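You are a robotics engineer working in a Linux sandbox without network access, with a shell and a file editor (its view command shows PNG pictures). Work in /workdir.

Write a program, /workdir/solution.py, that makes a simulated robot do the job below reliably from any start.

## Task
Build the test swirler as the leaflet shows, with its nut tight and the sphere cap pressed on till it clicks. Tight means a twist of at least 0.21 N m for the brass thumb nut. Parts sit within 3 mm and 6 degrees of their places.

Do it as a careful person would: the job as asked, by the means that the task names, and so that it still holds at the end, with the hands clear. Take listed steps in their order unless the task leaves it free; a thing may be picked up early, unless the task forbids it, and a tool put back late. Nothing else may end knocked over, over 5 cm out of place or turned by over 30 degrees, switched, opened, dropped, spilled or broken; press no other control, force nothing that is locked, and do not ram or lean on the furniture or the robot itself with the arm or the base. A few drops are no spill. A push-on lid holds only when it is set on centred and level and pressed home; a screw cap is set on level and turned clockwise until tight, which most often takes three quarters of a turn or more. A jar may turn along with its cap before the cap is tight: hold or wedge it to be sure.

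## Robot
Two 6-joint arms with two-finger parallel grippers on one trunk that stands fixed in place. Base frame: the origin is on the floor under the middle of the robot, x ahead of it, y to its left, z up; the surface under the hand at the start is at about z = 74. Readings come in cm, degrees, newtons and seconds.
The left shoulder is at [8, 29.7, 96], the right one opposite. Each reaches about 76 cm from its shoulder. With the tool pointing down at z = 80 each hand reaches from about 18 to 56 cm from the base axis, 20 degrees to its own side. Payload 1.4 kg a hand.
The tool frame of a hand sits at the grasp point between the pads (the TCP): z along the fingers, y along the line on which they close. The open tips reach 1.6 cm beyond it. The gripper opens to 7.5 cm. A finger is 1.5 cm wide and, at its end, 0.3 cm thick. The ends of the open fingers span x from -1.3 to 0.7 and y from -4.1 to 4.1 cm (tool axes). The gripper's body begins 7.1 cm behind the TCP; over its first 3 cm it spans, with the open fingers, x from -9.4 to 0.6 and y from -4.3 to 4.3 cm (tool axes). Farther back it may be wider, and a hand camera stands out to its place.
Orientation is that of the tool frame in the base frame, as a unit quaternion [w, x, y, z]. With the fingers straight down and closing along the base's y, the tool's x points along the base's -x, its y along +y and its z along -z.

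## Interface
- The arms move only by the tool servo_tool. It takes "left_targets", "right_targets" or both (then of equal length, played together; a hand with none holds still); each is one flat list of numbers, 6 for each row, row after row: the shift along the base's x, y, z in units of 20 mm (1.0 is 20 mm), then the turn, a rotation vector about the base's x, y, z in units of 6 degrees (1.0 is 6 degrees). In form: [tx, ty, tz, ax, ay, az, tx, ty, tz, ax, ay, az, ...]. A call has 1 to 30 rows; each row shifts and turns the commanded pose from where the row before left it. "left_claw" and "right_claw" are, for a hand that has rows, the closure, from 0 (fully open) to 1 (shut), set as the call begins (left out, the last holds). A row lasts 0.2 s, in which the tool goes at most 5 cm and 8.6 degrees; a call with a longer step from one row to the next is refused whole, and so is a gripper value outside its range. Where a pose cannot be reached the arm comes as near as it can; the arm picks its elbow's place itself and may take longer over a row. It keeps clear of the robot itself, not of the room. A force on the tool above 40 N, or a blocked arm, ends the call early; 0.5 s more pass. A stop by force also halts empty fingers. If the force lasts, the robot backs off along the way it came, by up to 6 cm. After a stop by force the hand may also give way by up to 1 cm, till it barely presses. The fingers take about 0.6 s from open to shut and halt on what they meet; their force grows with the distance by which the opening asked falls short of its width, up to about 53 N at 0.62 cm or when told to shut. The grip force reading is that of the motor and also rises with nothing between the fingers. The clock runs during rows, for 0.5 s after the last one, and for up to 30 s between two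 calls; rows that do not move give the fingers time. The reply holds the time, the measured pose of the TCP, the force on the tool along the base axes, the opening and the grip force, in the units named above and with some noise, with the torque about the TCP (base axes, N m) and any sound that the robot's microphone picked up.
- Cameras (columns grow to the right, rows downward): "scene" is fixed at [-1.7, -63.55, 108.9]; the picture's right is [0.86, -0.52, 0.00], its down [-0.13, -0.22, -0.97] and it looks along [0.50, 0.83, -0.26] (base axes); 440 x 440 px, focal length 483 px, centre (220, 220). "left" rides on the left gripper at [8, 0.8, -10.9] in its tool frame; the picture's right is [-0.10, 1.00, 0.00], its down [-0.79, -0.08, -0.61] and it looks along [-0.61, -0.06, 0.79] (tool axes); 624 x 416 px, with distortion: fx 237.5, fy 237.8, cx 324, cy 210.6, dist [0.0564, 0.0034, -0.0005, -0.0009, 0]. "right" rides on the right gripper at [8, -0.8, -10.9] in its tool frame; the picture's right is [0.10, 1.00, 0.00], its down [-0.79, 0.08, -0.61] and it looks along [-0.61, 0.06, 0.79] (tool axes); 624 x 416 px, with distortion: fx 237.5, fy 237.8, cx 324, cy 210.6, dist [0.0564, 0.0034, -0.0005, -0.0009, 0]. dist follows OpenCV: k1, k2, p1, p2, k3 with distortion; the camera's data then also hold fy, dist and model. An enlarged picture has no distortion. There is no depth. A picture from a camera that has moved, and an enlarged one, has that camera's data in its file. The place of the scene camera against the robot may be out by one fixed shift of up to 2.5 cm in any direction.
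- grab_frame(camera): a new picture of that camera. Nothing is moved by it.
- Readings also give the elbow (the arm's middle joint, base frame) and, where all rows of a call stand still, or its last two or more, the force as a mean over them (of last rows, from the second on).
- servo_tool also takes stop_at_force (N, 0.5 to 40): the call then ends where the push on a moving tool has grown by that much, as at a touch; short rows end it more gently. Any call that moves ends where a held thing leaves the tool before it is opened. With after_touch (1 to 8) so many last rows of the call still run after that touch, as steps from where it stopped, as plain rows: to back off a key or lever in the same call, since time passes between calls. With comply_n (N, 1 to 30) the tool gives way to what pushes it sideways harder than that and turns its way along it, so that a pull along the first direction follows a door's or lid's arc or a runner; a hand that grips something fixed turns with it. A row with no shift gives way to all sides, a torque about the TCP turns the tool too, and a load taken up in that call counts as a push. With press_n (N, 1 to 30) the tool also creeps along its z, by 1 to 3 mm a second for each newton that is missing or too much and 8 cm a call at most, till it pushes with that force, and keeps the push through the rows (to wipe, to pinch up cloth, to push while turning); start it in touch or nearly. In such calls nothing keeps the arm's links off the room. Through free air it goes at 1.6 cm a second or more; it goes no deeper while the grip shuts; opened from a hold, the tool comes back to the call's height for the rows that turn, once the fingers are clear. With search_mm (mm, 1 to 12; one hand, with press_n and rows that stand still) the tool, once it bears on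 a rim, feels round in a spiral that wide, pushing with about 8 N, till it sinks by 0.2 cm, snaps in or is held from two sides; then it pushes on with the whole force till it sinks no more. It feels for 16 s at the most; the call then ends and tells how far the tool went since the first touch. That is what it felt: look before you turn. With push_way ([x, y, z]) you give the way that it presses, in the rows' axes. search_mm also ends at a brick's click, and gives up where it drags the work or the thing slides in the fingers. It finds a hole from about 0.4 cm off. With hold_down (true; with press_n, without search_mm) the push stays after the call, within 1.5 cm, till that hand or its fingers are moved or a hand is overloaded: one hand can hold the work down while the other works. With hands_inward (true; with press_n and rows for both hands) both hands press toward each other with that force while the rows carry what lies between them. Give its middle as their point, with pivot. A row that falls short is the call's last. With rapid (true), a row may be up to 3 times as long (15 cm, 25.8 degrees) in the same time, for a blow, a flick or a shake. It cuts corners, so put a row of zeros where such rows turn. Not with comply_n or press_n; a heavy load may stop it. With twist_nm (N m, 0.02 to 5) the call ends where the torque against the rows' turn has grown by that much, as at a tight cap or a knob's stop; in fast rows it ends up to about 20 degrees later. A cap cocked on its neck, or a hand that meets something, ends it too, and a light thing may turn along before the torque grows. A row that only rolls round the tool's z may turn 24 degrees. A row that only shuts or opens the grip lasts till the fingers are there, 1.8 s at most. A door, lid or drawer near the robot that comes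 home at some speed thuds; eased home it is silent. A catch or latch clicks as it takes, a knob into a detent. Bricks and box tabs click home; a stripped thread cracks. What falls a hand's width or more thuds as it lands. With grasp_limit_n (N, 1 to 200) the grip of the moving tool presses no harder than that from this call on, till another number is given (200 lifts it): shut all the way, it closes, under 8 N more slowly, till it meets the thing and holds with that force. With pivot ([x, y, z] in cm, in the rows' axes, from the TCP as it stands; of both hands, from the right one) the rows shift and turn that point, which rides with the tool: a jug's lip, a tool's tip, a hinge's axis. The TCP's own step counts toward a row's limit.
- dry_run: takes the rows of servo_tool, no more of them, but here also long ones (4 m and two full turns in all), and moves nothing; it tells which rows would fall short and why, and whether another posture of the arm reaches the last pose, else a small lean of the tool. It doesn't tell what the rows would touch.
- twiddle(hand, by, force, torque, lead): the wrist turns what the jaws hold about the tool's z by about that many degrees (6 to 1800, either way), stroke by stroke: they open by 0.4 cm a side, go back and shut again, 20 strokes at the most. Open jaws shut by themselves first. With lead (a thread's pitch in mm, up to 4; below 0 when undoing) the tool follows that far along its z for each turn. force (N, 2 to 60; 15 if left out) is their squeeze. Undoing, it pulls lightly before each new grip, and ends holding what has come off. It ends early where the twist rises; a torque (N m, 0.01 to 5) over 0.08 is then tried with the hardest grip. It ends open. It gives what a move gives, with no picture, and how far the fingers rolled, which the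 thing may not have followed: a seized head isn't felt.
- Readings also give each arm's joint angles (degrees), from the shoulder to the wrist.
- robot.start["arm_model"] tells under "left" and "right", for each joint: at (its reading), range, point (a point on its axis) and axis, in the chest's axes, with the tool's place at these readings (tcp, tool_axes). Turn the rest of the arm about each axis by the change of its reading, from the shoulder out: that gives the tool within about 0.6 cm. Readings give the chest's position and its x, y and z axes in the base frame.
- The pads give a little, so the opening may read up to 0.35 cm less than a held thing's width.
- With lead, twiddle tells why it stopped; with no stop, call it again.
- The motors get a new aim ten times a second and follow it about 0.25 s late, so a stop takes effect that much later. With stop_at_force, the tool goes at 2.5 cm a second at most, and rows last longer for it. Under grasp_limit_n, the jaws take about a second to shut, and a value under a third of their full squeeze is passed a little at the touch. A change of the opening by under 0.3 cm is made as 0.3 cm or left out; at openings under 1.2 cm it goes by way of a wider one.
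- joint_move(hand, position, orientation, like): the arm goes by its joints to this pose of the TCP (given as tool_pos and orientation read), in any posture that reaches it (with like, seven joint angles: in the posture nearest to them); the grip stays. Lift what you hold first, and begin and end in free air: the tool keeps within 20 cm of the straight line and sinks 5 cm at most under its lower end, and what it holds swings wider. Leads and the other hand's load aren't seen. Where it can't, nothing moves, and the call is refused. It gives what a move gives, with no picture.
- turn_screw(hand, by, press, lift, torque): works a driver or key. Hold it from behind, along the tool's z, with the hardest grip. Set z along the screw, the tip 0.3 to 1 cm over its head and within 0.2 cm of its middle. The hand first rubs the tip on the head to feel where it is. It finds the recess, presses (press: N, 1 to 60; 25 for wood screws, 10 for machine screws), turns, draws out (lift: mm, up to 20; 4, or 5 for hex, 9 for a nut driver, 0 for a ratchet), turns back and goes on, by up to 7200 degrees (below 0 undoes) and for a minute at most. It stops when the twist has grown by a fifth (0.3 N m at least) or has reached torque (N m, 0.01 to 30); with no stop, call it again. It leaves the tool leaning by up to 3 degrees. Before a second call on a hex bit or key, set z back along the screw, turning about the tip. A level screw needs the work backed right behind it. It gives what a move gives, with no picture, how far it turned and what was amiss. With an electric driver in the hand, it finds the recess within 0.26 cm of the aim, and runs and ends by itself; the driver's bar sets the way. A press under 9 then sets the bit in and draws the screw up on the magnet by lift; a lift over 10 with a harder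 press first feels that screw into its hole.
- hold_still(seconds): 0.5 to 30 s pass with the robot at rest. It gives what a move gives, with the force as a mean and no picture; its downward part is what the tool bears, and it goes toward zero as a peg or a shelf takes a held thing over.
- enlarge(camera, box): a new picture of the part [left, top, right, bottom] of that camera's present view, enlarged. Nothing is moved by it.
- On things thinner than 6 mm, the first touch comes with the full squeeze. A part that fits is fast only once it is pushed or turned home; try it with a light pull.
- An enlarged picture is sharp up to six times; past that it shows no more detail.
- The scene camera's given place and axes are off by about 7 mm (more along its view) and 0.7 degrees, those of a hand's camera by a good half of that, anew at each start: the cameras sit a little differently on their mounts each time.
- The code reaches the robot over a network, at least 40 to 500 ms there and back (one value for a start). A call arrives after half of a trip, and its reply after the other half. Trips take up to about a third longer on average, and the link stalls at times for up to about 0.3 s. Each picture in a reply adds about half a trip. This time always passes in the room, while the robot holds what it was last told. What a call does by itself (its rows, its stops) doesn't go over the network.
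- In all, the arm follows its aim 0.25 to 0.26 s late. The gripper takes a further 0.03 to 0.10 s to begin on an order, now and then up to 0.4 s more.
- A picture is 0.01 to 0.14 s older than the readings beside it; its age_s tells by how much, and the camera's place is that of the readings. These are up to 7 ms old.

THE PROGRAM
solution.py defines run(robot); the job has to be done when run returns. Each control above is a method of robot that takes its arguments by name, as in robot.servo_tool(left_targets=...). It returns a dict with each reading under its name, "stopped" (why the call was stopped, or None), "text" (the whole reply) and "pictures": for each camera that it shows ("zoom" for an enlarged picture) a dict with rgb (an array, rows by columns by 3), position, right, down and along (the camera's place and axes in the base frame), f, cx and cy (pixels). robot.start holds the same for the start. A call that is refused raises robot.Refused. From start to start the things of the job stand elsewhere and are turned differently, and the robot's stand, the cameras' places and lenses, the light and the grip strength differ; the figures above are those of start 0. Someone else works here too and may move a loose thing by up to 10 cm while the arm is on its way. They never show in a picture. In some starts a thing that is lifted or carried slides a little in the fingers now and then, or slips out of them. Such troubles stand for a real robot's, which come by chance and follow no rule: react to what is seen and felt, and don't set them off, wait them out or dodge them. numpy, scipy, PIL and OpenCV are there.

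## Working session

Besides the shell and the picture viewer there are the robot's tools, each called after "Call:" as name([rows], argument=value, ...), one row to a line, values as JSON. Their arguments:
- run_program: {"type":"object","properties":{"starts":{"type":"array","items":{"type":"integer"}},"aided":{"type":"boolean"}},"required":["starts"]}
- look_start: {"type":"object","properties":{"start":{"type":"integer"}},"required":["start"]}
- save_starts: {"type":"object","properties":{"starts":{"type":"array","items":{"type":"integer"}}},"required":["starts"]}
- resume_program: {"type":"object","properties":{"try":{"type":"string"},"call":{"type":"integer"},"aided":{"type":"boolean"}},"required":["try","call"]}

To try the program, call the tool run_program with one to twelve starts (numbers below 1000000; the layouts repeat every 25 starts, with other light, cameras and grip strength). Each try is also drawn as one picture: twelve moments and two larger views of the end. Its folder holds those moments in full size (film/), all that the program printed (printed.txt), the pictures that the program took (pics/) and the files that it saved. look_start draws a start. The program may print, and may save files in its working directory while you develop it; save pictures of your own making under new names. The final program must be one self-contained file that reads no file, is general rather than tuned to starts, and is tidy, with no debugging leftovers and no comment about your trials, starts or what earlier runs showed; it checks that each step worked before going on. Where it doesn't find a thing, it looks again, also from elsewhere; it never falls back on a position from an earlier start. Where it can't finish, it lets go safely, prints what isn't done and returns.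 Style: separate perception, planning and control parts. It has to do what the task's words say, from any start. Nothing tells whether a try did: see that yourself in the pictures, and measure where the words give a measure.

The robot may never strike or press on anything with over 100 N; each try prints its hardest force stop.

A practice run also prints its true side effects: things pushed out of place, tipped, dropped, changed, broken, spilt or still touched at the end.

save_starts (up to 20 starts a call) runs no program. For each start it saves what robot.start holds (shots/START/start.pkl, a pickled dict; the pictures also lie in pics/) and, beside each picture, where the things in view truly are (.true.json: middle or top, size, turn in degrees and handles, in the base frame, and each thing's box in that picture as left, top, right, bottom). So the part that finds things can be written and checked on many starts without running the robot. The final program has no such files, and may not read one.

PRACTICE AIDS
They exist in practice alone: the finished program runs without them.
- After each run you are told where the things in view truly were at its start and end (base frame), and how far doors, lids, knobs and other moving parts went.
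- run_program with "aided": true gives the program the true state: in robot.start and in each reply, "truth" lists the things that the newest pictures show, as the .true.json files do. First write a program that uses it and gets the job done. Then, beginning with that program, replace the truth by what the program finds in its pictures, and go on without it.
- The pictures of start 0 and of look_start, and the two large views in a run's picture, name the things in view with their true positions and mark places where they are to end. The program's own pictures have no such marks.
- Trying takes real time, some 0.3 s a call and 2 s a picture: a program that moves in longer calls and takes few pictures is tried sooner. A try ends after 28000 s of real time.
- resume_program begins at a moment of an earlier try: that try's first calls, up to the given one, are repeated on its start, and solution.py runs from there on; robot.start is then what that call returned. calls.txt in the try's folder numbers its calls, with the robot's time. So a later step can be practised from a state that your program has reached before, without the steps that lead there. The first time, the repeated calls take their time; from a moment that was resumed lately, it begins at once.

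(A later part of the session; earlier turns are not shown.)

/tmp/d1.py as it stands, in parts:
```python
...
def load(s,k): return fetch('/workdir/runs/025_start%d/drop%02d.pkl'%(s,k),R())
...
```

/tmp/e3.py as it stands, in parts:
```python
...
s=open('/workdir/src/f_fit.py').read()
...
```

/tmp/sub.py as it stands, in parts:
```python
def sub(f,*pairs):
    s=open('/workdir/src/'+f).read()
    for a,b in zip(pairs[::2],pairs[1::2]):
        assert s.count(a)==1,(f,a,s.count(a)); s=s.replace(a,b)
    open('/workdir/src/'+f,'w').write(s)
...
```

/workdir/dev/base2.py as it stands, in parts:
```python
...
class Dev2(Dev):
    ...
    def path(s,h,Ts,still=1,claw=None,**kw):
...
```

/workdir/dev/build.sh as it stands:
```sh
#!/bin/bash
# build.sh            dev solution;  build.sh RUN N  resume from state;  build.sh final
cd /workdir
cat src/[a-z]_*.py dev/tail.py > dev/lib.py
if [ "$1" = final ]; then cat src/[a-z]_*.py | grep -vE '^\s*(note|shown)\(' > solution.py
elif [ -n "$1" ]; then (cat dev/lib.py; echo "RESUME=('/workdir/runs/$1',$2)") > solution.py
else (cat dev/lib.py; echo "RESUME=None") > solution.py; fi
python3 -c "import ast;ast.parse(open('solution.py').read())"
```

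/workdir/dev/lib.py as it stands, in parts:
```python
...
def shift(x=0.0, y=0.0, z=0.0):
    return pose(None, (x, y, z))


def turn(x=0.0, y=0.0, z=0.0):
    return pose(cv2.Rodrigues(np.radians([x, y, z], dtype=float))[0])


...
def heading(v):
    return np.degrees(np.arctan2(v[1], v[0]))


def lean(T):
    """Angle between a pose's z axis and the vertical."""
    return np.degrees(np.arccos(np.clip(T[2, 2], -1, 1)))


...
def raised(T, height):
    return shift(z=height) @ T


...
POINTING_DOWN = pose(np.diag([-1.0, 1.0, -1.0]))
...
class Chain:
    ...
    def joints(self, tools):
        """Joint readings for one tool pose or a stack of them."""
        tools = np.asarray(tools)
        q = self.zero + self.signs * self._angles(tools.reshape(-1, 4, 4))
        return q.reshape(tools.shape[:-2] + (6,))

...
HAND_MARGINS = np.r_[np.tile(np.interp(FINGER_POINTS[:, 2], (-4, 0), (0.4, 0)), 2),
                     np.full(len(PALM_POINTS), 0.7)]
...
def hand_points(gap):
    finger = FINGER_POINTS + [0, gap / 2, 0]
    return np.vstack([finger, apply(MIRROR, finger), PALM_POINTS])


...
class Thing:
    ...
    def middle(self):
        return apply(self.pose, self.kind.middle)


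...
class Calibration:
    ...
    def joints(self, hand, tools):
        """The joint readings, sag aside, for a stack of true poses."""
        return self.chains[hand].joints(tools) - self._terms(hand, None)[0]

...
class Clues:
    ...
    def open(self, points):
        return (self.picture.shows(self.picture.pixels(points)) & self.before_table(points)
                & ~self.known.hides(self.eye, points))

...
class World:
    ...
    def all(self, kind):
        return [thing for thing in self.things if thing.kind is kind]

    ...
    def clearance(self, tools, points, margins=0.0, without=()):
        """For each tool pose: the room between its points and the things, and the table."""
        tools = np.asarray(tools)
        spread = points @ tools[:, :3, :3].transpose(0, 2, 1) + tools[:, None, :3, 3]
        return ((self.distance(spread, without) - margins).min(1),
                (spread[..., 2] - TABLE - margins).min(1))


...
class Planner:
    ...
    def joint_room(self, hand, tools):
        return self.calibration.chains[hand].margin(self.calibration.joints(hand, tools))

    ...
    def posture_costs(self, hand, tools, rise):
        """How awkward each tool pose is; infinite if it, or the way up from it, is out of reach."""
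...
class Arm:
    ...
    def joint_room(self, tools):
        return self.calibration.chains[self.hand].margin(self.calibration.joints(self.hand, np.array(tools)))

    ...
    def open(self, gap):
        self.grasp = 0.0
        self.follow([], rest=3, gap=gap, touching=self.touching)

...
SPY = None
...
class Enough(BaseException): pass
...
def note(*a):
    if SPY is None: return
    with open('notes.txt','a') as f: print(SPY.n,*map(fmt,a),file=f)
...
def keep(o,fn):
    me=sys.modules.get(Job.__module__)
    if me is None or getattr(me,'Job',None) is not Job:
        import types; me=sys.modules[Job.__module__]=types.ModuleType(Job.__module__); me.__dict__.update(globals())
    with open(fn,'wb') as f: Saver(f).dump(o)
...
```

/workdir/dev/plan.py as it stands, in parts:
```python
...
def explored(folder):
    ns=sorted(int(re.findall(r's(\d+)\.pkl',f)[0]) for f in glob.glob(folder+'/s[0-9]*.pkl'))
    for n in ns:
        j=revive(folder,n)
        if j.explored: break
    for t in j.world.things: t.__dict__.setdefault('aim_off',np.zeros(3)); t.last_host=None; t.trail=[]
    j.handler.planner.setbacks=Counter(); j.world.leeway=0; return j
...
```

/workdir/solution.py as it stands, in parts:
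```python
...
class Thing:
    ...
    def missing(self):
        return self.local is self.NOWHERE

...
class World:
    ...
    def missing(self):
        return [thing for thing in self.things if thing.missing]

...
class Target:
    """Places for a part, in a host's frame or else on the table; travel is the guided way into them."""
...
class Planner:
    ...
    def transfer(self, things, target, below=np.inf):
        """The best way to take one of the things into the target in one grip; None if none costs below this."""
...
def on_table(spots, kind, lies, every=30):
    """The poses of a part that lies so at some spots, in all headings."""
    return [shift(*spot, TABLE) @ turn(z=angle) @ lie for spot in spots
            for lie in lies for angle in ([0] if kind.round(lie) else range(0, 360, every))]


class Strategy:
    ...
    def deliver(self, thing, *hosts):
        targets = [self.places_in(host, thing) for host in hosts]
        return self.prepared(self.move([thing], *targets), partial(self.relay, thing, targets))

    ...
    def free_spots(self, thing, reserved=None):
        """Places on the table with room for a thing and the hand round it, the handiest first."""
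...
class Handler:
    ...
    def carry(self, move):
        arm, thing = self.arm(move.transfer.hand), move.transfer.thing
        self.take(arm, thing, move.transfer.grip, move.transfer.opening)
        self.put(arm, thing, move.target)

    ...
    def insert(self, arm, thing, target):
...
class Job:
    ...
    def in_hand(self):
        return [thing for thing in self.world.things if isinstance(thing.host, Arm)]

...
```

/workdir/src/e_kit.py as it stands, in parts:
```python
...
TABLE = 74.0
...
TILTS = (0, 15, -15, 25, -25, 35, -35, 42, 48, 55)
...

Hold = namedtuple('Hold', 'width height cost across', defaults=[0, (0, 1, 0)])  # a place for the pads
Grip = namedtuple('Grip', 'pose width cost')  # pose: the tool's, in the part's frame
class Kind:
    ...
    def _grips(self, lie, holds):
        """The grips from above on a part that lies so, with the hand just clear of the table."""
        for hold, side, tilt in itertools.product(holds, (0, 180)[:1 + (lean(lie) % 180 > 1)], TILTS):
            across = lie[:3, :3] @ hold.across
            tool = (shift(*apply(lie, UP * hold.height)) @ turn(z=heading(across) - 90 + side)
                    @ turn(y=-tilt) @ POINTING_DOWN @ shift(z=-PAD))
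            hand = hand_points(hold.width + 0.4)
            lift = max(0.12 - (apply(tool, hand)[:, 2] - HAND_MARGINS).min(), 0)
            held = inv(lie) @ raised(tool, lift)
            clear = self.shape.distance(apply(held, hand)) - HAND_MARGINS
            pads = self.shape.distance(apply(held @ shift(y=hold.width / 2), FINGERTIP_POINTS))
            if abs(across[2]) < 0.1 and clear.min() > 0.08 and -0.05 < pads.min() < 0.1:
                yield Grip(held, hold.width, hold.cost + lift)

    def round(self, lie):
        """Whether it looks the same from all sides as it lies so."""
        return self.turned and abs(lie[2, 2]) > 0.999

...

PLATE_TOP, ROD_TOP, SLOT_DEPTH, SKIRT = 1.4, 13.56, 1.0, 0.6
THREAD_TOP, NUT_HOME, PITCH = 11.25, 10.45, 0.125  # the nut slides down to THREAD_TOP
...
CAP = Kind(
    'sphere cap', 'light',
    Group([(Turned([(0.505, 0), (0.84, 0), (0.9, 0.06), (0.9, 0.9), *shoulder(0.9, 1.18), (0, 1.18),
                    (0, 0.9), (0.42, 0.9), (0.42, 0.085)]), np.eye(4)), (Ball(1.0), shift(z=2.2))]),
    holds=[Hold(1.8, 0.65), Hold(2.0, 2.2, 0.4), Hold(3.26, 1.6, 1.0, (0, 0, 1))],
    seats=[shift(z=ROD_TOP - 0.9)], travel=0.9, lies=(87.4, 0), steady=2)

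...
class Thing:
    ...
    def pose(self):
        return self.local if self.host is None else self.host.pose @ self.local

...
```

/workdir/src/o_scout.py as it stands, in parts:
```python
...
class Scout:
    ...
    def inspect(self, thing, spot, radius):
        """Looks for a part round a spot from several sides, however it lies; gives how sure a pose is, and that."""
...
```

```bash
cd /workdir && nproc; free -g | head -2; cp -r src bak/src_037; cp solution.py bak/solution_final_037.py; python3 - <<'E'
import sys; sys.path.insert(0,'/tmp')
from sub import *
import inspect; print(inspect.getsource(sub))
E
cat src/o_scout.py; sed -n 1,142p src/m_control.py
```

```text
2
               total        used        free      shared  buff/cache   available
Mem:               3           0           3           0           0           3
def sub(f,*pairs):
    s=open('/workdir/src/'+f).read()
    for a,b in zip(pairs[::2],pairs[1::2]):
        assert s.count(a)==1,(f,a,s.count(a)); s=s.replace(a,b)
    open('/workdir/src/'+f,'w').write(s)

# =============================================================================
# Control: looking round for the things
# =============================================================================

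class Scout:
    LOOKOUTS = {'left': ((34, 8), (34, 34), (60, 36), (60, 10)),
                'right': ((34, -8), (58, -6), (56, -30), (34, -32))}
    WIDE, CLOSE = 10, 3  # radii to inspect
    WORTH_A_LOOK, LIKELY, SURE = 0.25, 0.33, 0.46

    def __init__(self, handler):
        self.handler, self.world = handler, handler.world
        self.planner, self.eyes = handler.planner, handler.eyes

    def viewpoints(self, arm, target):
        tools = self.planner.viewpoints(arm.hand, np.array(target, float), *self.handler.outline(arm))
        if len(tools) == 0:
            raise Trouble('the %s camera cannot be brought to bear' % arm.hand)
        return tools

    def face(self, arm, target, among):
        """Brings the camera to one of the nearest viewpoints of a target."""
        tools = self.viewpoints(arm, target)[:among]
        self.handler.travel(arm, min(tools, key=lambda T: norm(difference(arm.pose, T) / [1, 1, 1, 6, 6, 6])))

    def circle(self, arm, spot, count):
        """Takes the camera round a spot, and stops at each viewpoint."""
        for tool in self.planner.spread(arm.hand, self.viewpoints(arm, spot), spot, count):
            self.handler.travel(arm, tool)
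            yield

    def free_arm(self, spot):
        """An empty hand to look at a spot with, the nearer one if it can be."""
        hand = 'left' if spot[1] > -3 else 'right'
        arm = self.handler.arm(other_hand(hand) if self.world.carried_by(self.handler.arms[hand]) else hand)
        self.handler.rise(arm)
        if arm.gap < FULL_GAP - 0.5:
            arm.open(FULL_GAP)
        return arm

    def look_round(self):
        views = []
        for arm in self.handler.arms.values():
            self.handler.rise(arm)
        for hand, spots in self.LOOKOUTS.items():
            for spot in spots:
                with suppress(Trouble):
                    arm = self.handler.arm(hand)
                    self.face(arm, (*spot, TABLE), 40)
                    views.append(self.eyes.view(arm))
        return views

    def explore(self):
        """Calibrates the arms, finds the kit, and maps what stands round it."""
        for hand in HANDS:
            arm = self.handler.arm(hand)
            for gap, doubt in ((5.5, [0.5] * 3 + [0.7] * 3), (2.8, [0.15] * 3 + [0.5] * 3)):
                arm.open(gap)
                if not any(self.eyes.fingers(arm, doubt) for _ in range(3)):
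                    raise Trouble('the %s camera does not show the fingers' % hand)
            arm.open(FULL_GAP)
        for _ in range(4):
            views = self.look_round()
            if self.find_plate(views) and all(self.calibrate(hand, views) for hand in HANDS):
                break
        else:
            raise Impasse('the back plate is not to be seen')
        self.find_kit(views)
        self.world.surroundings = self.eyes.survey(views).surroundings(self.world.things)

    def find_plate(self, views):
        plate, arm = self.world.plate, self.handler.arm('left')
        for _, place in self.eyes.survey(views).candidates(PLATE, PLATE.lies)[:3]:
            plate.put(place)
            self.face(arm, plate.middle, 30)
            if self.eyes.sight_plate(arm, rough=True, anew=True):
                return True
        plate.lose()
        return False

    def calibrate(self, hand, views):
        """Sights the plate from many postures; adds the whole views from there to the given ones."""
        arm, misses = self.handler.arm(hand), 0
        tools = self.viewpoints(arm, self.world.plate.pose[:3, 3])
        for count, tool in enumerate(self.planner.varied(hand, tools, 7)):
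            self.handler.travel(arm, tool)
            misses += not self.eyes.sight_plate(arm, rough=count < 3)
            views.append(self.eyes.view(arm))
        return misses <= 2

    def find_kit(self, views):
        """Searches the views, and then new ones, for all that is missing."""
        for attempt in range(4):
            if attempt:
                views += self.look_round()
            survey = self.eyes.survey(views[-8:] if attempt else views)
            for thing in self.world.missing():
                for place in self.candidates(survey, thing.kind, thing.kind.lies[:1], self.world.plate.middle):
                    if self.identify(thing, place) or (attempt and self.seek(thing, [(place[:3, 3], self.CLOSE)])):
                        break
            if not self.world.missing():
                return
        raise Impasse('not to be found: ' + ', '.join(thing.kind.name for thing in self.world.missing()))

    def candidates(self, survey, kind, lies, near):
        """The likeliest poses of a part by a survey; likelier near a point."""
        found = sorted(survey.candidates(kind, lies), key=lambda pair: norm(pair[1][:2, 3] - near[:2]) / 60 - pair[0])
        note('candidates', kind.name, [(round(float(s), 2), T[:2, 3].round().tolist()) for s, T in found])
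        return [place for _, place in found if self.world.unclaimed(place[:3, 3])][:3]

    def identify(self, thing, place, pushed=False):
        """Tells whether a thing stands at a place or, if it may have been pushed, near it."""
        arm = self.free_arm(place[:3, 3])
        self.face(arm, apply(place, thing.kind.middle), 10)
        thing.put(place)
        found = self.eyes.identify(arm, thing)
        if pushed and not found:
            self.eyes.trace(arm, thing)
            found = self.eyes.identify(arm, thing)
        if not found:
            thing.put(Thing.NOWHERE)
        return found

    def inspect(self, thing, spot, radius):
        """Looks for a part round a spot from several sides, however it lies; gives how sure a pose is, and that."""
        arm, spot = self.free_arm(spot), np.r_[spot[:2], max(spot[2], TABLE + 1.5)]
        clues = [self.eyes.clues(arm, spot, radius + thing.kind.reach / 2) for _ in self.circle(arm, spot, 4)]
        hunches = [T for _, T in self.world.homes(thing) if norm(T[:2, 3] - spot[:2]) < radius]
        sureness, place = Search(thing.kind, clues, self.world).near(spot, radius + 3, hunches)
        note('* inspected', thing.kind.name, spot, radius, '->', sureness, apply(place, thing.kind.middle), lean(place))
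        if radius > self.CLOSE and sureness > self.WORTH_A_LOOK:
            return self.inspect(thing, apply(place, thing.kind.middle), self.CLOSE)
        return sureness, place

    def seek(self, thing, haunts):
        """Inspects spots till a part is found; the oftener it has eluded the hand, the surer the find has to be."""
        finds, enough = [], self.SURE + 0.08 * len(thing.trail[1:])
        for haunt in haunts if thing.kind in ORDER else ():
            with suppress(Trouble):
                finds.append(self.inspect(thing, *haunt))
                if finds[-1][0] > enough:
                    break
        sureness, place = max(finds, key=lambda find: find[0], default=(0, None))
        if sureness > self.LIKELY:
            self.world.lodge(thing, place)
        return not thing.missing

    def haunts(self, thing):
        """Spots to look for a part that has fallen or been moved, the likeliest first, with their radii."""
        last, first = (apply(T, thing.kind.middle) for T in (thing.trail[0], thing.trail[-1]))
        below = np.r_[last[:2], TABLE]
        yield below, self.WIDE
        yield last, self.CLOSE
        if norm((last - first)[:2]) > self.WIDE / 2:
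            yield np.r_[first[:2], TABLE], self.WIDE
        for place in self.candidates(self.eyes.survey(self.look_round()), thing.kind, thing.kind.lies, last):
            yield place[:3, 3], self.CLOSE
        for host in sorted((self.world.plate, self.world.rack), key=lambda host: norm(host.middle - last)):
            yield host.pose[:3, 3], self.WIDE
        for spot in below + ring(1.7 * self.WIDE, 0, 15)[::2, :3]:
            if self.world.surroundings.may_hold(spot):
                yield spot, self.WIDE

    def recover(self, thing):
        """Finds a thing again."""
        if thing.kind in ORDER:
            found = self.seek(thing, self.haunts(thing))
        else:
            found = self.identify(thing, thing.trail[0], pushed=True) or any(
                self.identify(thing, place, pushed=True) for place in self.candidates(
                    self.eyes.survey(self.look_round()), thing.kind, thing.kind.lies, thing.trail[0][:3, 3]))
        if not found:
            raise Impasse('the %s is not to be found' % thing.kind.name)

    def check(self, arm, thing):
        """Makes sure that a part is where it was put; if it isn't, it counts as loose or as missing."""
        kind, tolerance = thing.kind, 0.36 if thing.kind is SHROUD else 0.55
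        if thing.host is None:
            if kind.off_balance(thing.pose) > 1 or self.eyes.standing(arm, thing) is None:
                thing.lose()
            return
        fit = kind is not SHROUD and self.eyes.seated(arm, thing)
        note('seated', fit and fit.step)
        if fit and kind.apart(thing.pose, fit.pose) < tolerance:
            return
        fits = list(filter(None, [self.eyes.seated(arm, thing) for _ in self.circle(arm, thing.middle, 4)]))
        if len(fits) < 2:
            raise mislaid(thing, 'the %s is not to be seen in its seat')
        place = thing.pose @ from_step(fused(fits, Eyes.SEAT_DOUBT, np.repeat([0.05, 0.3], 3)))
        note('* checked', len(fits), difference(thing.pose, place), kind.apart(thing.pose, place))
        if kind.apart(thing.pose, place) > tolerance:
            thing.unseat(place, thing.middle)
            raise Trouble('the %s does not sit well' % kind.name)
        if kind is SHROUD:
            thing.put(shift(*(place - thing.pose)[:2, 3]) @ thing.pose, thing.host)


# =============================================================================
# Control: one arm, moved in true poses
# =============================================================================

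class Trouble(Exception):
    """A step didn't work."""


class Impasse(Trouble):
    """A whole search has found no part, or no way on."""


def mislaid(thing, what):
    """The trouble of a thing that isn't where it was believed to be; it counts as missing from now on."""
    thing.lose()
    return Trouble(what % thing.kind.name)


def pose_read(readings, hand):
    w, x, y, z = readings[hand + '_orientation']
    return pose(Rotation.from_quat([x, y, z, w]).as_matrix(), readings[hand + '_tool_pos'])


def camera_read(data):
    u, _, v = np.linalg.svd(np.stack([data['right'], data['down'], data['along']], 1))
    return pose(u @ v, data['position'])


class Arm:
    ROW_UNITS = np.array([2, 2, 2, 6, 6, 6])

    def __init__(self, robot, hand, calibration):
        self.robot, self.hand, self.calibration = robot, hand, calibration
        self.reply = robot.start
        self.read = self.aim = pose_read(self.reply, hand)
        self.heard = ''
        self.lift = 0.0  # N, upward: what the command is set to exert
        self.touching = False  # whether the tool may be held off its aim by what it touches
        self.grasp = 0.0  # the gap at which the fingers have shut on something

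    @property
    def pose(self):
        """The tool's true pose."""
        return self.calibration.tool(self.hand, self.read)

    @property
    def meant(self):
        """Where the tool would be if it touched nothing."""
        return self.calibration.tool(self.hand, self.aim) if self.touching else self.pose

    @property
    def gap(self):
        return self.reply[self.hand + '_finger_gap']

    @property
    def squeezing(self):
        return self.reply[self.hand + '_finger_force'] > 15

    @property
    def twist(self):
        """N m against a clockwise turn about the vertical."""
        return self.reply[self.hand + '_ft_torque'][2]

    def joint_room(self, tools):
        return self.calibration.chains[self.hand].margin(self.calibration.joints(self.hand, np.array(tools)))

    def call(self, name, **arguments):
        try:
            self.reply = getattr(self.robot, name)(**arguments)
        except self.robot.Refused as refusal:
            raise Trouble('the robot refused a call: %s' % refusal)
        self.heard += self.reply.get('heard', '')
        self.read = self.aim = pose_read(self.reply, self.hand)
        return self.reply

    def follow(self, tools, rest=2, gap=None, lift=None, touching=False, **options):
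        """Runs through the poses, a row each, and tells whether it got to the end."""
        chain = self.calibration.chains[self.hand]
        only_friction = norm(difference(self.aim, self.read)[:3]) < 0.3
        if tools and (self.joint_room(tools) < -15).any():
            raise Trouble('a pose is out of reach of the %s arm' % self.hand)
        reads = [between(self.aim, self.read, 0 if self.touching else 0.6 if only_friction else 1)]
        reads += [self.calibration.reading(self.hand, T) for T in tools]
        lifts = np.linspace(self.lift, self.lift if lift is None else lift, len(reads))
        commands = [chain.straining(T, force * UP) for T, force in zip(reads, lifts)]
        rows = [difference(A, B) / self.ROW_UNITS for A, B in zip(commands, commands[1:])]
        rows += [np.zeros(6)] * rest
        if gap is not None:
            options[self.hand + '_claw'] = float(np.clip(1 - gap / FULL_GAP, 0, 1))
        for first in range(0, len(rows), 30):
            options[self.hand + '_targets'] = np.ravel(rows[first:first + 30]).tolist()
            stopped = self.call('servo_tool', **options)['stopped'] or ''
            if self.grasp and (self.gap < self.grasp / 2 or 'left the tool' in stopped):
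                self.grasp, self.lift, self.touching = 0.0, 0.0, False
                raise Trouble('a part has slipped out of the %s hand' % self.hand)
            if stopped:
                note('STOP', stopped[:60])
                self.lift, self.touching = 0.0, False
                return False
            if 'out of reach' in self.reply['text']:
                note('STOP short', difference(self.read, commands[-1]))
                self.lift, self.touching = 0.0, False
                if norm(difference(self.read, commands[-1]) / [1, 1, 1, 3, 3, 3]) > 1.5:
                    raise Trouble('the %s arm has fallen short' % self.hand)
                return True
        self.aim, self.lift, self.touching = reads[-1], lifts[-1], touching
        return True

    def glide(self, goal, stride=1.0, **options):
        return self.follow(straight(self.meant, goal, stride), **options)

    def strain(self, lift):
        """Stays in place and takes up an upward force; a negative one presses down."""
        return self.follow([self.meant] * (2 + int(abs(lift - self.lift) / 3)), lift=lift, touching=self.touching)

    def settle(self, goal, tolerance=0.06):
        """Works off the sideways lag that the joints' friction leaves."""
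        for _ in range(4):
            miss = difference(self.pose, goal)
            if norm(miss * [1, 1, 0, 0.1, 0.1, 0.1]) < tolerance:
                return
            self.glide(raised(goal, -miss[2]), 0.5)

    def open(self, gap):
        self.grasp = 0.0
        self.follow([], rest=3, gap=gap, touching=self.touching)

    def shut(self):
        self.follow([], rest=6, gap=0, touching=self.touching)
        self.grasp = self.gap

    def picture(self, points=None):
        """A picture from this hand's camera: whole, or enlarged round some points."""
        if points is None:
            data = self.robot.grab_frame(camera=self.hand)['pictures'][self.hand]
        else:
            whole = Picture(self.robot.start['pictures'][self.hand],
                            self.calibration.camera(self.hand, self.read))
            data = self.robot.enlarge(camera=self.hand, box=whole.frame_round(points))['pictures']['zoom']
        return Picture(data, self.calibration.camera(self.hand, self.read))
```

```bash
cd /workdir && python3 - <<'E'
import sys; sys.path.insert(0,'/tmp')
from sub import *
sub('e_kit.py',
"Hold = namedtuple('Hold', 'width height cost across', defaults=[0, (0, 1, 0)])  # a place for the pads",
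"Hold = namedtuple('Hold', 'width height cost across tilts', defaults=[0, (0, 1, 0), TILTS])  # a place for the pads",
"""        for hold, side, tilt in itertools.product(holds, (0, 180)[:1 + (lean(lie) % 180 > 1)], TILTS):
""",
"""        sides = (0, 180)[:1 + (lean(lie) % 180 > 1)]
        for hold, side, tilt in [(hold, side, tilt) for hold in holds for side in sides for tilt in hold.tilts]:
""",
'''PLATE_TOP, ROD_TOP, SLOT_DEPTH, SKIRT''',
'''def askew(angle, cost):
    """Holds that fetch the lying cap from afar: by its ball and the rim of its foot, at an angle to its axis."""
    along, aside = np.cos(np.radians(angle)), np.sin(np.radians(angle))
    width = 1 + 2.2 * along + 0.85 * aside
    return [Hold(width, 2.2 - (width / 2 - 1) / along, cost, (0, side * aside, along), (42, 48)) for side in (1, -1)]


PLATE_TOP, ROD_TOP, SLOT_DEPTH, SKIRT''',
"""Hold(3.26, 1.6, 1.0, (0, 0, 1))],
""",
"""Hold(3.26, 1.6, 1.0, (0, 0, 1)),
           *askew(20, 1.2), *askew(40, 1.6), *askew(60, 2.2)],
""")
E
dev/build.sh; cat > /tmp/cap24.py <<'E'
import sys; sys.path.insert(0,'/workdir/dev')
from plan import *
j=explored('/workdir/runs/036_start17'); W=j.world; P=j.handler.planner
cap=W.all(CAP)[0]
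print('grips on lying cap:',[(round(float(g.width),2),round(lean(CAP.lies[0]@g.pose@POINTING_DOWN)),round(heading((CAP.lies[0]@g.pose)[:3,1])),round(float(g.cost),2)) for g in CAP.grips[0] if g.cost>1.15])
print(len(CAP.grips[0]),len(CAP.grips[1]))
for r in (63,65,66,67,67.5,68,68.3):
  row=[]
  for h in range(0,360,10):
    T=shift(6,30,0)@turn(z=-23)@shift(r,0,TABLE)@turn(z=h)@CAP.lies[0]
    tools=np.array([T@g.pose for g in CAP.grips[0]])
    c=P.posture_costs('left',tools,3.5)+[g.cost for g in CAP.grips[0]]
    row.append('.' if c.min()==np.inf else 'bllas'[int(np.searchsorted([.9,1.1,1.5,2.1],CAP.grips[0][c.argmin()].cost))])
  print(r,''.join(row))
E
python3 /tmp/cap24.py
```

```text
grips on lying cap: [(3.36, 42, 20, 1.28), (3.36, 48, 20, 1.29), (3.36, 42, -160, 1.28), (3.36, 48, -160, 1.29), (3.36, 42, -20, 1.28), (3.36, 48, -20, 1.29), (3.36, 42, 160, 1.28), (3.36, 48, 160, 1.29), (3.23, 42, 40, 1.69), (3.23, 48, 40, 1.69), (3.23, 42, -140, 1.69), (3.23, 48, -140, 1.69), (3.23, 42, -40, 1.69), (3.23, 48, -40, 1.69), (3.23, 42, 140, 1.69), (3.23, 48, 140, 1.69), (2.84, 42, 60, 2.29), (2.84, 48, 60, 2.29), (2.84, 42, -120, 2.29), (2.84, 48, -120, 2.29), (2.84, 42, -60, 2.29), (2.84, 48, -60, 2.29), (2.84, 42, 120, 2.29), (2.84, 48, 120, 2.29)]
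75 10
63 bbbbblllllllllbbbbbbbbblllllllllbbbb
65 bbbblllllllllllbbbbbbblllllllllllbbb
66 bbbballlllllllabbbbbbballlllllllabbb
67 bbbsaalllllllaasbbbbbsaalllllllaasbb
67.5 bbbsaalllllllaasbbbbbsaalllllllaasbb
68 bbbsaall.l.l.a...bbb...a.l.l.llaasbb
68.3 bb.s.a...........bbb...........a.s.b
```

```bash
cd /workdir && cat > dev/captest.py <<'E'

def _test(job):
    """after exploring: fetch the cap, then move it with each askew hold"""
    global LEFT
    cap=job.world.all(CAP)[0]
    if not job.explored or job.unchecked or job.world.missing() or job.in_hand(): return plain_advance(job)
    keep(job,'t%d.pkl'%SPY.n)
    if not LEFT: raise Enough()
    w=LEFT.pop(0); S=job.strategy
    note('#### test',w,cap.middle,heading(cap.pose[:3,2]),[ (t['middle'],t.get('turn')) for t in (SPY.truth or []) if 'cap' in t.get('name','')])
    if w is None:
        move=S.deliver(cap,job.world.plate)
        while not move and job.world.leeway<1.5: job.world.leeway+=.8; move=S.deliver(cap,job.world.plate)
        if move and move.target.host: move=None
    else:
        CAP.grips[0]=[g for g in ALL if abs(g.width-w)<.01]
        move=None
        for spot in S.free_spots(cap)[:6]:
            move=move or S.move([cap],Target(CAP,None,on_table([spot],CAP,CAP.rests[:1])))
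        CAP.grips[0]=ALL
    if not move: return note('#### no move')
    job.move=move; job.handler.carry(move)
    job.move,job.unchecked=None,(job.arms[move.transfer.hand],cap)
ALL=CAP.grips[0]; LEFT=[None,2.836,3.232,3.358]; plain_advance=Job.advance; Job.advance=_test
E
dev/build.sh; cat dev/captest.py >> solution.py; python3 -c "
import solution as s; print(sorted({round(float(g.width),3) for g in s.ALL}))"
```

```text
[1.8, 2.0, 2.836, 3.232, 3.26, 3.358]
```

Call:
run_program(starts=[24,49,22], aided=true)

```text
start 24: the program ran to its end; ended at 235 s after 95 calls; force stops 0; side effects: none; picture: runs/038_start24/film.png
truly, at the start (base frame, cm): swirler back plate middle [61.6, 20.3, 80.8], turned -94.0 degrees; swirler vane middle [42.1, 41.4, 76.5], turned -84.0 degrees; swirler vane middle [42.9, 34.6, 76.5], turned -84.0 degrees; swirler vane middle [45.9, 41.8, 76.5], turned -84.0 degrees; swirler vane middle [46.7, 35.1, 76.5], turned -84.0 degrees; swirler vane middle [49.7, 42.2, 76.5], turned -84.0 degrees; swirler vane middle [50.4, 35.5, 76.5], turned -84.0 degrees; swirler vane middle [53.5, 42.6, 76.5], turned -84.0 degrees; swirler vane middle [54.2, 35.9, 76.5], turned -84.0 degrees; swirler vane middle [57.3, 43.1, 76.5], turned -84.0 degrees; swirler hub middle [56.0, 2.9, 76.7], turned 103.0 degrees; swirler shroud middle [60.6, -10.8, 76.0], turned -100.0 degrees; neck plug middle [48.9, 24.3, 75.1], turned -164.0 degrees; clamp collar middle [44.1, -7.7, 74.4], turned 68.0 degrees; brass thumb nut middle [43.1, 4.4, 74.7], turned -78.0 degrees; sphere cap middle [68.2, 4.1, 75.0], turned -95.0 degrees
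truly, at the end (base frame, cm): swirler back plate middle [61.6, 20.3, 80.8], turned -94.0 degrees; swirler vane middle [45.9, 41.8, 76.5], turned -84.0 degrees; swirler vane middle [46.7, 35.1, 76.5], turned -84.0 degrees; swirler vane middle [49.7, 42.2, 76.5], turned -84.0 degrees; swirler vane middle [50.4, 35.5, 76.5], turned -84.0 degrees; swirler vane middle [53.5, 42.6, 76.5], turned -84.0 degrees; swirler vane middle [54.2, 35.9, 76.5], turned -84.0 degrees; swirler vane middle [57.3, 43.1, 76.5], turned -84.0 degrees; swirler hub middle [56.0, 2.9, 76.7], turned 103.0 degrees; swirler shroud middle [60.6, -10.8, 76.0], turned -100.0 degrees; neck plug middle [48.9, 24.3, 75.1], turned -164.0 degrees; clamp collar middle [44.1, -7.7, 74.4], turned 68.0 degrees; brass thumb nut middle [43.1, 4.4, 74.7], turned -78.0 degrees; sphere cap middle [68.2, 4.1, 75.0], turned -95.0 degrees; strap clamp middle [42.8, -40.7, 74.5], turned -90.0 degrees; clamp thumb nut middle [42.8, -49.5, 74.7], turned 180.0 degrees
Trouble: 'middle'
Trouble: 'middle'
Trouble: 'middle'
Trouble: 'middle'

start 49: the program ran to its end; ended at 215 s after 96 calls; force stops 0; side effects: none; picture: runs/038_start49/film.png
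truly, at the start (base frame, cm): swirler back plate middle [61.6, 20.3, 80.8], turned -94.0 degrees; swirler vane middle [42.1, 41.4, 76.5], turned -84.0 degrees; swirler vane middle [42.9, 34.7, 76.5], turned -84.0 degrees; swirler vane middle [45.9, 41.8, 76.5], turned -84.0 degrees; swirler vane middle [46.7, 35.1, 76.5], turned -84.0 degrees; swirler vane middle [49.7, 42.2, 76.5], turned -84.0 degrees; swirler vane middle [50.4, 35.5, 76.5], turned -84.0 degrees; swirler vane middle [53.5, 42.7, 76.5], turned -84.0 degrees; swirler vane middle [54.2, 35.9, 76.5], turned -84.0 degrees; swirler vane middle [57.2, 43.1, 76.5], turned -84.0 degrees; swirler hub middle [56.0, 2.9, 76.7], turned 103.0 degrees; swirler shroud middle [60.6, -10.7, 76.0], turned -100.0 degrees; neck plug middle [48.9, 24.3, 75.1], turned -164.0 degrees; clamp collar middle [44.1, -7.7, 74.4], turned 68.0 degrees; brass thumb nut middle [43.1, 4.4, 74.7], turned -78.0 degrees; sphere cap middle [68.2, 4.1, 75.0], turned -95.0 degrees
truly, at the end (base frame, cm): swirler back plate middle [61.6, 20.3, 80.8], turned -94.0 degrees; swirler vane middle [42.1, 41.4, 76.5], turned -84.0 degrees; swirler vane middle [42.9, 34.7, 76.5], turned -84.0 degrees; swirler vane middle [45.9, 41.8, 76.5], turned -84.0 degrees; swirler vane middle [46.7, 35.1, 76.5], turned -84.0 degrees; swirler vane middle [49.7, 42.2, 76.5], turned -84.0 degrees; swirler vane middle [50.4, 35.5, 76.5], turned -84.0 degrees; swirler vane middle [53.5, 42.7, 76.5], turned -84.0 degrees; swirler vane middle [54.2, 35.9, 76.5], turned -84.0 degrees; swirler vane middle [57.2, 43.1, 76.5], turned -84.0 degrees; swirler hub middle [56.0, 2.9, 76.7], turned 103.0 degrees; swirler shroud middle [60.6, -10.7, 76.0], turned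 -100.0 degrees; neck plug middle [48.9, 24.3, 75.1], turned -164.0 degrees; clamp collar middle [44.1, -7.7, 74.4], turned 68.0 degrees; brass thumb nut middle [43.1, 4.4, 74.7], turned -78.0 degrees; sphere cap middle [68.2, 4.1, 75.0], turned -95.0 degrees
Trouble: 'middle'
Trouble: 'middle'
Trouble: 'middle'
Trouble: 'middle'

start 22: the program ran to its end; ended at 220 s after 98 calls; force stops 0; side effects: none; picture: runs/038_start22/film.png
truly, at the start (base frame, cm): swirler back plate middle [58.9, 10.6, 80.8], turned -90.0 degrees; swirler vane middle [46.2, 32.1, 76.5], turned -81.0 degrees; swirler vane middle [47.3, 25.4, 76.5], turned -81.0 degrees; swirler vane middle [50.0, 32.7, 76.5], turned -81.0 degrees; swirler vane middle [51.0, 26.0, 76.5], turned -81.0 degrees; swirler vane middle [53.7, 33.3, 76.5], turned -81.0 degrees; swirler vane middle [54.8, 26.6, 76.5], turned -81.0 degrees; swirler vane middle [57.5, 33.9, 76.5], turned -81.0 degrees; swirler vane middle [58.5, 27.1, 76.5], turned -81.0 degrees; swirler vane middle [61.2, 34.5, 76.5], turned -81.0 degrees; swirler hub middle [43.6, 12.1, 76.7], turned -12.0 degrees; swirler shroud middle [57.7, -21.1, 76.0], turned -148.0 degrees; neck plug middle [38.4, 21.0, 75.1], turned 164.0 degrees; clamp collar middle [43.8, -20.5, 74.4], turned -43.0 degrees; brass thumb nut middle [61.2, -2.8, 74.7], turned 89.0 degrees; sphere cap middle [41.8, 2.6, 75.0], turned 119.0 degrees
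truly, at the end (base frame, cm): swirler back plate middle [58.9, 10.6, 80.8], turned -90.0 degrees; swirler vane middle [46.2, 32.1, 76.5], turned -81.0 degrees; swirler vane middle [47.3, 25.4, 76.5], turned -81.0 degrees; swirler vane middle [50.0, 32.7, 76.5], turned -81.0 degrees; swirler vane middle [51.0, 26.0, 76.5], turned -81.0 degrees; swirler vane middle [53.7, 33.3, 76.5], turned -81.0 degrees; swirler vane middle [57.5, 33.9, 76.5], turned -81.0 degrees; swirler vane middle [58.5, 27.1, 76.5], turned -81.0 degrees; swirler vane middle [61.2, 34.5, 76.5], turned -81.0 degrees; swirler hub middle [43.6, 12.1, 76.7], turned -12.0 degrees; swirler shroud middle [57.7, -21.1, 76.0], turned -148.0 degrees; neck plug middle [38.4, 21.0, 75.1], turned 164.0 degrees; clamp collar middle [43.8, -20.5, 74.4], turned -43.0 degrees; brass thumb nut middle [61.2, -2.8, 74.7], turned 89.0 degrees; sphere cap middle [41.8, 2.6, 75.0], turned 119.0 degrees; strap clamp middle [37.8, -50.7, 74.5], turned -90.0 degrees
truly, parts that move: door lever turns from 0 (shut) to 40 (open) degrees: -0 at the start, -0 to -0 on the way, -0 at the end
Trouble: 'middle'
Trouble: 'middle'
Trouble: 'middle'
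Trouble: 'middle'
```

```bash
cd /workdir && ls runs/038_start24/*.pkl runs/038_start49/*.pkl runs/038_start22/*.pkl | tr '\n' ' '; cat > /tmp/cap24b.py <<'E'
import sys; sys.path.insert(0,'/workdir/dev')
from plan import *
for f in ('038_start24','038_start49'):
  j=explored('/workdir/runs/'+f); W=j.world; P=j.handler.planner
  cap=W.all(CAP)[0]; print(f,cap.middle,heading(cap.pose[:3,2]),P.calibration.chains['left'].base)
  for g in CAP.grips[0]:
    for S in CAP.symmetries[:1]:
        tool=cap.pose@S@g.pose
        r=P.joint_room('left',np.array([tool,raised(tool,3.5)]))
        if r.min()>-30:
            print('  ',round(float(g.width),2),round(lean(tool@POINTING_DOWN)),r,P.calibration.joints('left',tool),W.clearance([tool,raised(tool,3.5)],hand_points(g.width+1.4),HAND_MARGINS,[cap]))
  for lee in (0,.8,1.6):
    W.leeway=lee; t=time.time(); m=j.strategy.deliver(cap,W.plate); print(lee,m and (m.transfer.cost,m.transfer.grip.width,m.target.places[0][:3,3]),time.time()-t)
E
python3 /tmp/cap24b.py; python3 - <<'E'
import pickle
l=pickle.load(open('/workdir/runs/038_start24/log.pkl','rb'))
print([t for t in l[-1][3]['truth']][-3:])
E
```

```text
runs/038_start22/log.pkl runs/038_start22/s0.pkl runs/038_start22/start.pkl runs/038_start22/t98.pkl runs/038_start22/views30.pkl runs/038_start22/views78.pkl runs/038_start22/views98.pkl runs/038_start24/log.pkl runs/038_start24/s0.pkl runs/038_start24/start.pkl runs/038_start24/t95.pkl runs/038_start24/views30.pkl runs/038_start24/views75.pkl runs/038_start24/views95.pkl runs/038_start49/log.pkl runs/038_start49/s0.pkl runs/038_start49/start.pkl runs/038_start49/t96.pkl runs/038_start49/views30.pkl runs/038_start49/views76.pkl runs/038_start49/views96.pkl 038_start24 [-1000.      0.      1.6] 0.0 [ 5.99 30.01]
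[{'name': 'clamp collar', 'centre': [44.1, -7.7, 74.4], 'size': [2.2, 2.2, 0.8], 'yaw': 68.0, 'tilt': 0, 'foot_top_z': [74.0, 74.8]}, {'name': 'brass thumb nut', 'centre': [43.1, 4.4, 74.7], 'size': [3.0, 3.0, 1.5], 'yaw': -78.0, 'tilt': 0, 'foot_top_z': [74.0, 75.5]}, {'name': 'sphere cap', 'centre': [68.2, 4.1, 75.0], 'size': [2.0, 2.0, 3.2], 'yaw': -95.0, 'tilt': 87, 'foot_top_z': [73.9, 76.0]}]Traceback (most recent call last):
  File "/tmp/cap24b.py", line 13, in <module>
    W.leeway=lee; t=time.time(); m=j.strategy.deliver(cap,W.plate); print(lee,m and (m.transfer.cost,m.transfer.grip.width,m.target.places[0][:3,3]),time.time()-t)
                                   ~~~~~~~~~~~~~~~~~~^^^^^^^^^^^^^
  File "/workdir/dev/lib.py", line 2023, in deliver
    return self.prepared(self.move([thing], *targets), partial(self.relay, thing, targets))
           ~~~~~~~~~~~~~^^^^^^^^^^^^^^^^^^^^^^^^^^^^^^^^^^^^^^^^^^^^^^^^^^^^^^^^^^^^^^^^^^^
  File "/workdir/dev/lib.py", line 2019, in prepared
    return (cost > self.EASY and prepare(cost - self.GAIN)) or direct
                                 ~~~~~~~^^^^^^^^^^^^^^^^^^
  File "/workdir/dev/lib.py", line 2030, in relay
    bounds = np.min([self.planner.prospects(thing, places, target) for target in targets], 0)
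                     ~~~~~~~~~~~~~~~~~~~~~~^^^^^^^^^^^^^^^^^^^^^^^
  File "/workdir/dev/lib.py", line 1831, in prospects
    for hand, grip in itertools.product(HANDS, thing.kind.grips_at(places[0])):
                                                                   ~~~~~~^^^
IndexError: list index out of range
```

```bash
cd /workdir && cp runs/038_start24/t95.pkl runs/038_start24/s95.pkl; cp runs/038_start49/t96.pkl runs/038_start49/s96.pkl; cp runs/038_start22/t98.pkl runs/038_start22/s98.pkl; python3 /tmp/cap24b.py
```

```text
038_start24 [68.56  1.78 74.97] 83.1231511854723 [ 5.99 30.01]
   3.36 48 [-2.19 -3.04] [21.92 82.93 31.53 20.84 87.38 -3.69] (array([2.28, 2.3 ]), array([0.12, 3.62]))
0 None 36.622586488723755
0.8 None 34.11447739601135
1.6 None 35.444151878356934
038_start49 [68.53  1.66 74.97] 83.32313335681232 [ 6.01 29.99]
   3.36 48 [-2.61 -3.45] [21.98 82.97 31.13 20.89 87.55 -3.57] (array([2.28, 2.3 ]), array([0.12, 3.62]))
0 None 40.1015899181366
0.8 None 43.94041895866394
1.6 None 45.789287090301514
```

```bash
cd /workdir && cat > /tmp/c3.py <<'E'
import sys; sys.path.insert(0,'/workdir/dev')
from plan import *
for f in ('038_start24','038_start49','038_start22'):
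  j=explored('/workdir/runs/'+f); W=j.world; P=j.handler.planner
  print(f,[(t.kind.name,t.middle[:2].round(1).tolist()) for t in W.things[:8]])
  C=P.calibration; print({k:v for k,v in C.__dict__.items() if isinstance(v,np.ndarray) and v.ndim==1})
E
python3 /tmp/c3.py; cat src/g_calib.py; grep -n -i "cap" runs/038_start24/notes.txt
```

```text
038_start24 [('back plate', [62.6, 18.4]), ('rack', [51.4, 37.2]), ('hub', [56.3, 0.8]), ('shroud', [60.5, -12.9]), ('neck plug', [50.0, 22.7]), ('collar', [43.8, -9.2]), ('nut', [43.4, 3.1]), ('sphere cap', [68.6, 1.8])]
{'state': array([ 2.01, -0.4 , -0.35, -2.52,  0.43,  1.7 ,  0.  ,  0.02,  0.02,  0.15, -0.03,  0.  , -0.03, -0.2 ,  0.05,  0.13, -0.01, -0.47, -1.89,  0.75, -0.45,  2.69,  1.14,
       -1.06,  0.  , -0.  , -0.  ,  0.02,  0.18,  0.  , -0.02,  0.38, -0.07,  0.68, -0.  ,  0.64, 62.58, 18.35, 23.98])}
038_start49 [('back plate', [62.5, 18.3]), ('rack', [51.4, 37.2]), ('hub', [56.2, 0.8]), ('shroud', [60.4, -12.9]), ('neck plug', [49.9, 22.7]), ('collar', [43.7, -9.2]), ('nut', [43.3, 3.1]), ('sphere cap', [68.5, 1.7])]
{'state': array([  2.1 ,  -0.32,  -0.17,  -2.47,   0.52,   1.82,   0.  ,   0.02,  -0.02,   0.11,   0.07,   0.  ,   0.17,   0.28,  -0.2 ,  -0.08,   0.3 ,  -0.23,  -1.96,   0.26,
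         0.11,   2.51,   1.1 ,  -1.29,   0.  ,   0.  ,  -0.  ,   0.02,   0.14,   0.  ,  -0.22,   0.15,  -0.38,  -0.26,  -0.39,   0.24,  62.5 ,  18.32, -16.  ])}
038_start22 [('back plate', [58.6, 12.6]), ('rack', [52.9, 31.8]), ('hub', [43.1, 13.4]), ('shroud', [58.2, -19.2]), ('neck plug', [37.5, 22.1]), ('collar', [44.3, -19.1]), ('nut', [61.4, -1.0]), ('sphere cap', [41.8, 3.8])]
{'state': array([-3.13,  0.54,  0.19,  3.12, -2.11, -0.7 ,  0.  ,  0.01, -0.04,  0.06,  0.13,  0.  ,  0.04, -0.41,  0.05,  0.21,  0.47, -0.06,  0.88,  0.08,  0.15, -1.95, -2.33,
       -0.56,  0.  ,  0.01, -0.02,  0.07,  0.01,  0.  ,  0.17, -0.02,  0.15,  0.32, -0.47, -0.2 , 58.61, 12.56, -7.73])}
# =============================================================================
# Perception: where the hands and their cameras truly are
# =============================================================================

def carried_over(T):
    """Turns a small step in the frame of pose T into the same step in T's parent frame."""
    R = T[:3, :3]
    lever = np.cross(np.eye(3), T[:3, 3]) * np.pi / 180
    return np.block([[R, lever @ R], [np.zeros((3, 3)), R]])


class Calibration:
    """A Kalman filter for the arms' joint offsets and sag and the cameras' mounts.

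    It learns from pictures of the fingers and of the back plate, whose place it also tracks.
    """

    ARM_DOUBT = [2.0] * 6 + [0, 0.05, 0.1, 0.15, 0.25, 0] + [0.5] * 3 + [0.7] * 3
    PLATE = slice(36, 39)
    UNMODELLED = np.diag(np.repeat([0.06, 0.12], 3) ** 2)

    def __init__(self, chains, mounts):
        self.chains, self.mounts = chains, mounts
        self.state = np.zeros(39)
        self.spread = np.diag(np.square(self.ARM_DOUBT * 2 + [0] * 3))

    def _terms(self, hand, state):
        state = self.state if state is None else state
        return state[:36].reshape(2, 3, 6)[HANDS.index(hand)]

    def mount(self, hand, state=None):
        return self.mounts[hand] @ from_step(self._terms(hand, state)[2])

    def tool(self, hand, read, state=None):
        """The true pose of a tool that is read at the given pose."""
        chain, (offsets, sag, _) = self.chains[hand], self._terms(hand, state)
        q = chain.joints(read)
        return chain.forward(q + offsets + sag * chain.loads(q))

    def reading(self, hand, tool):
        """The pose that is read when the tool truly has the given one."""
        chain, (offsets, sag, _) = self.chains[hand], self._terms(hand, None)
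        q = chain.joints(tool) - offsets
        return chain.forward(q - sag * chain.loads(q))

    def joints(self, hand, tools):
        """The joint readings, sag aside, for a stack of true poses."""
        return self.chains[hand].joints(tools) - self._terms(hand, None)[0]

    def camera(self, hand, read, state=None):
        return self.tool(hand, read, state) @ self.mount(hand, state)

    def plate(self, state=None):
        x, y, yaw = (self.state if state is None else state)[self.PLATE]
        return shift(x, y, TABLE) @ turn(z=yaw)

    def put_plate(self, T):
        """Forgets where the plate was; it is now near the given pose."""
        self.state[self.PLATE] = T[0, 3], T[1, 3], heading(T[:3, 0])
        self.spread[self.PLATE, :] = self.spread[:, self.PLATE] = 0
        self.spread[self.PLATE, self.PLATE] = np.diag(np.square([5.0, 5.0, 20.0]))

    def learn_fingers(self, hand, seen, information):
        """seen: the tool's pose in the camera's frame."""
        return self._update(lambda state: inv(self.mount(hand, state)), seen, information)

    def learn_plate(self, hand, read, seen, information):
        """seen: the plate's pose in the camera's frame, with any of its slots as the first."""
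        off = heading((inv(self.plate()) @ self.camera(hand, read) @ seen)[:3, 0])
        spin = turn(z=wrap(off, 40) - off)
        seen, information = seen @ spin, carried_over(spin).T @ information @ carried_over(spin)
        return self._update(lambda state: inv(self.camera(hand, read, state)) @ self.plate(state),
                            seen, information)

    def _update(self, expected, seen, information):
        """Takes the sighting in, unless it is too far from what was expected."""
        from_camera = carried_over(inv(seen))
        noise = inv(information + 1e-4 * np.eye(6)) + from_camera @ self.UNMODELLED @ from_camera.T
        state = self.state
        for _ in range(2):
            miss = [to_step(inv(expected(state + d)) @ seen)
                    for d in np.vstack([np.zeros(39), 1e-3 * np.eye(39)])]
            H = (miss[0] - np.array(miss[1:])).T / 1e-3
            innovation = miss[0] + H @ (state - self.state)
            weight = inv(H @ self.spread @ H.T + noise)
            gain = self.spread @ H.T @ weight
            state = self.state + gain @ innovation
        note('  surprise', innovation @ weight @ innovation)
        if innovation @ weight @ innovation > 50:
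            return False
        self.state, self.spread = state, self.spread - gain @ H @ self.spread
        return True


91:93 candidates sphere cap [(0.8, [69.0, 0.0]), (0.47, [74.0, -10.0]), (0.5, [46.0, -29.0]), (0.48, [65.0, -31.0]), (0.47, [74.0, -32.0]), (0.5, [47.0, -39.0])]
93:95   fit sphere cap 0.64 [-0.44 0.03 0.08 0.02 -0.01 3.12]
99:    note('#### test',w,cap.middle,heading(cap.pose[:3,2]),[ (t['middle'],t.get('turn')) for t in (SPY.truth or []) if 'cap' in t.get('name','')])
108:    note('#### test',w,cap.middle,heading(cap.pose[:3,2]),[ (t['middle'],t.get('turn')) for t in (SPY.truth or []) if 'cap' in t.get('name','')])
117:    note('#### test',w,cap.middle,heading(cap.pose[:3,2]),[ (t['middle'],t.get('turn')) for t in (SPY.truth or []) if 'cap' in t.get('name','')])
126:    note('#### test',w,cap.middle,heading(cap.pose[:3,2]),[ (t['middle'],t.get('turn')) for t in (SPY.truth or []) if 'cap' in t.get('name','')])
```

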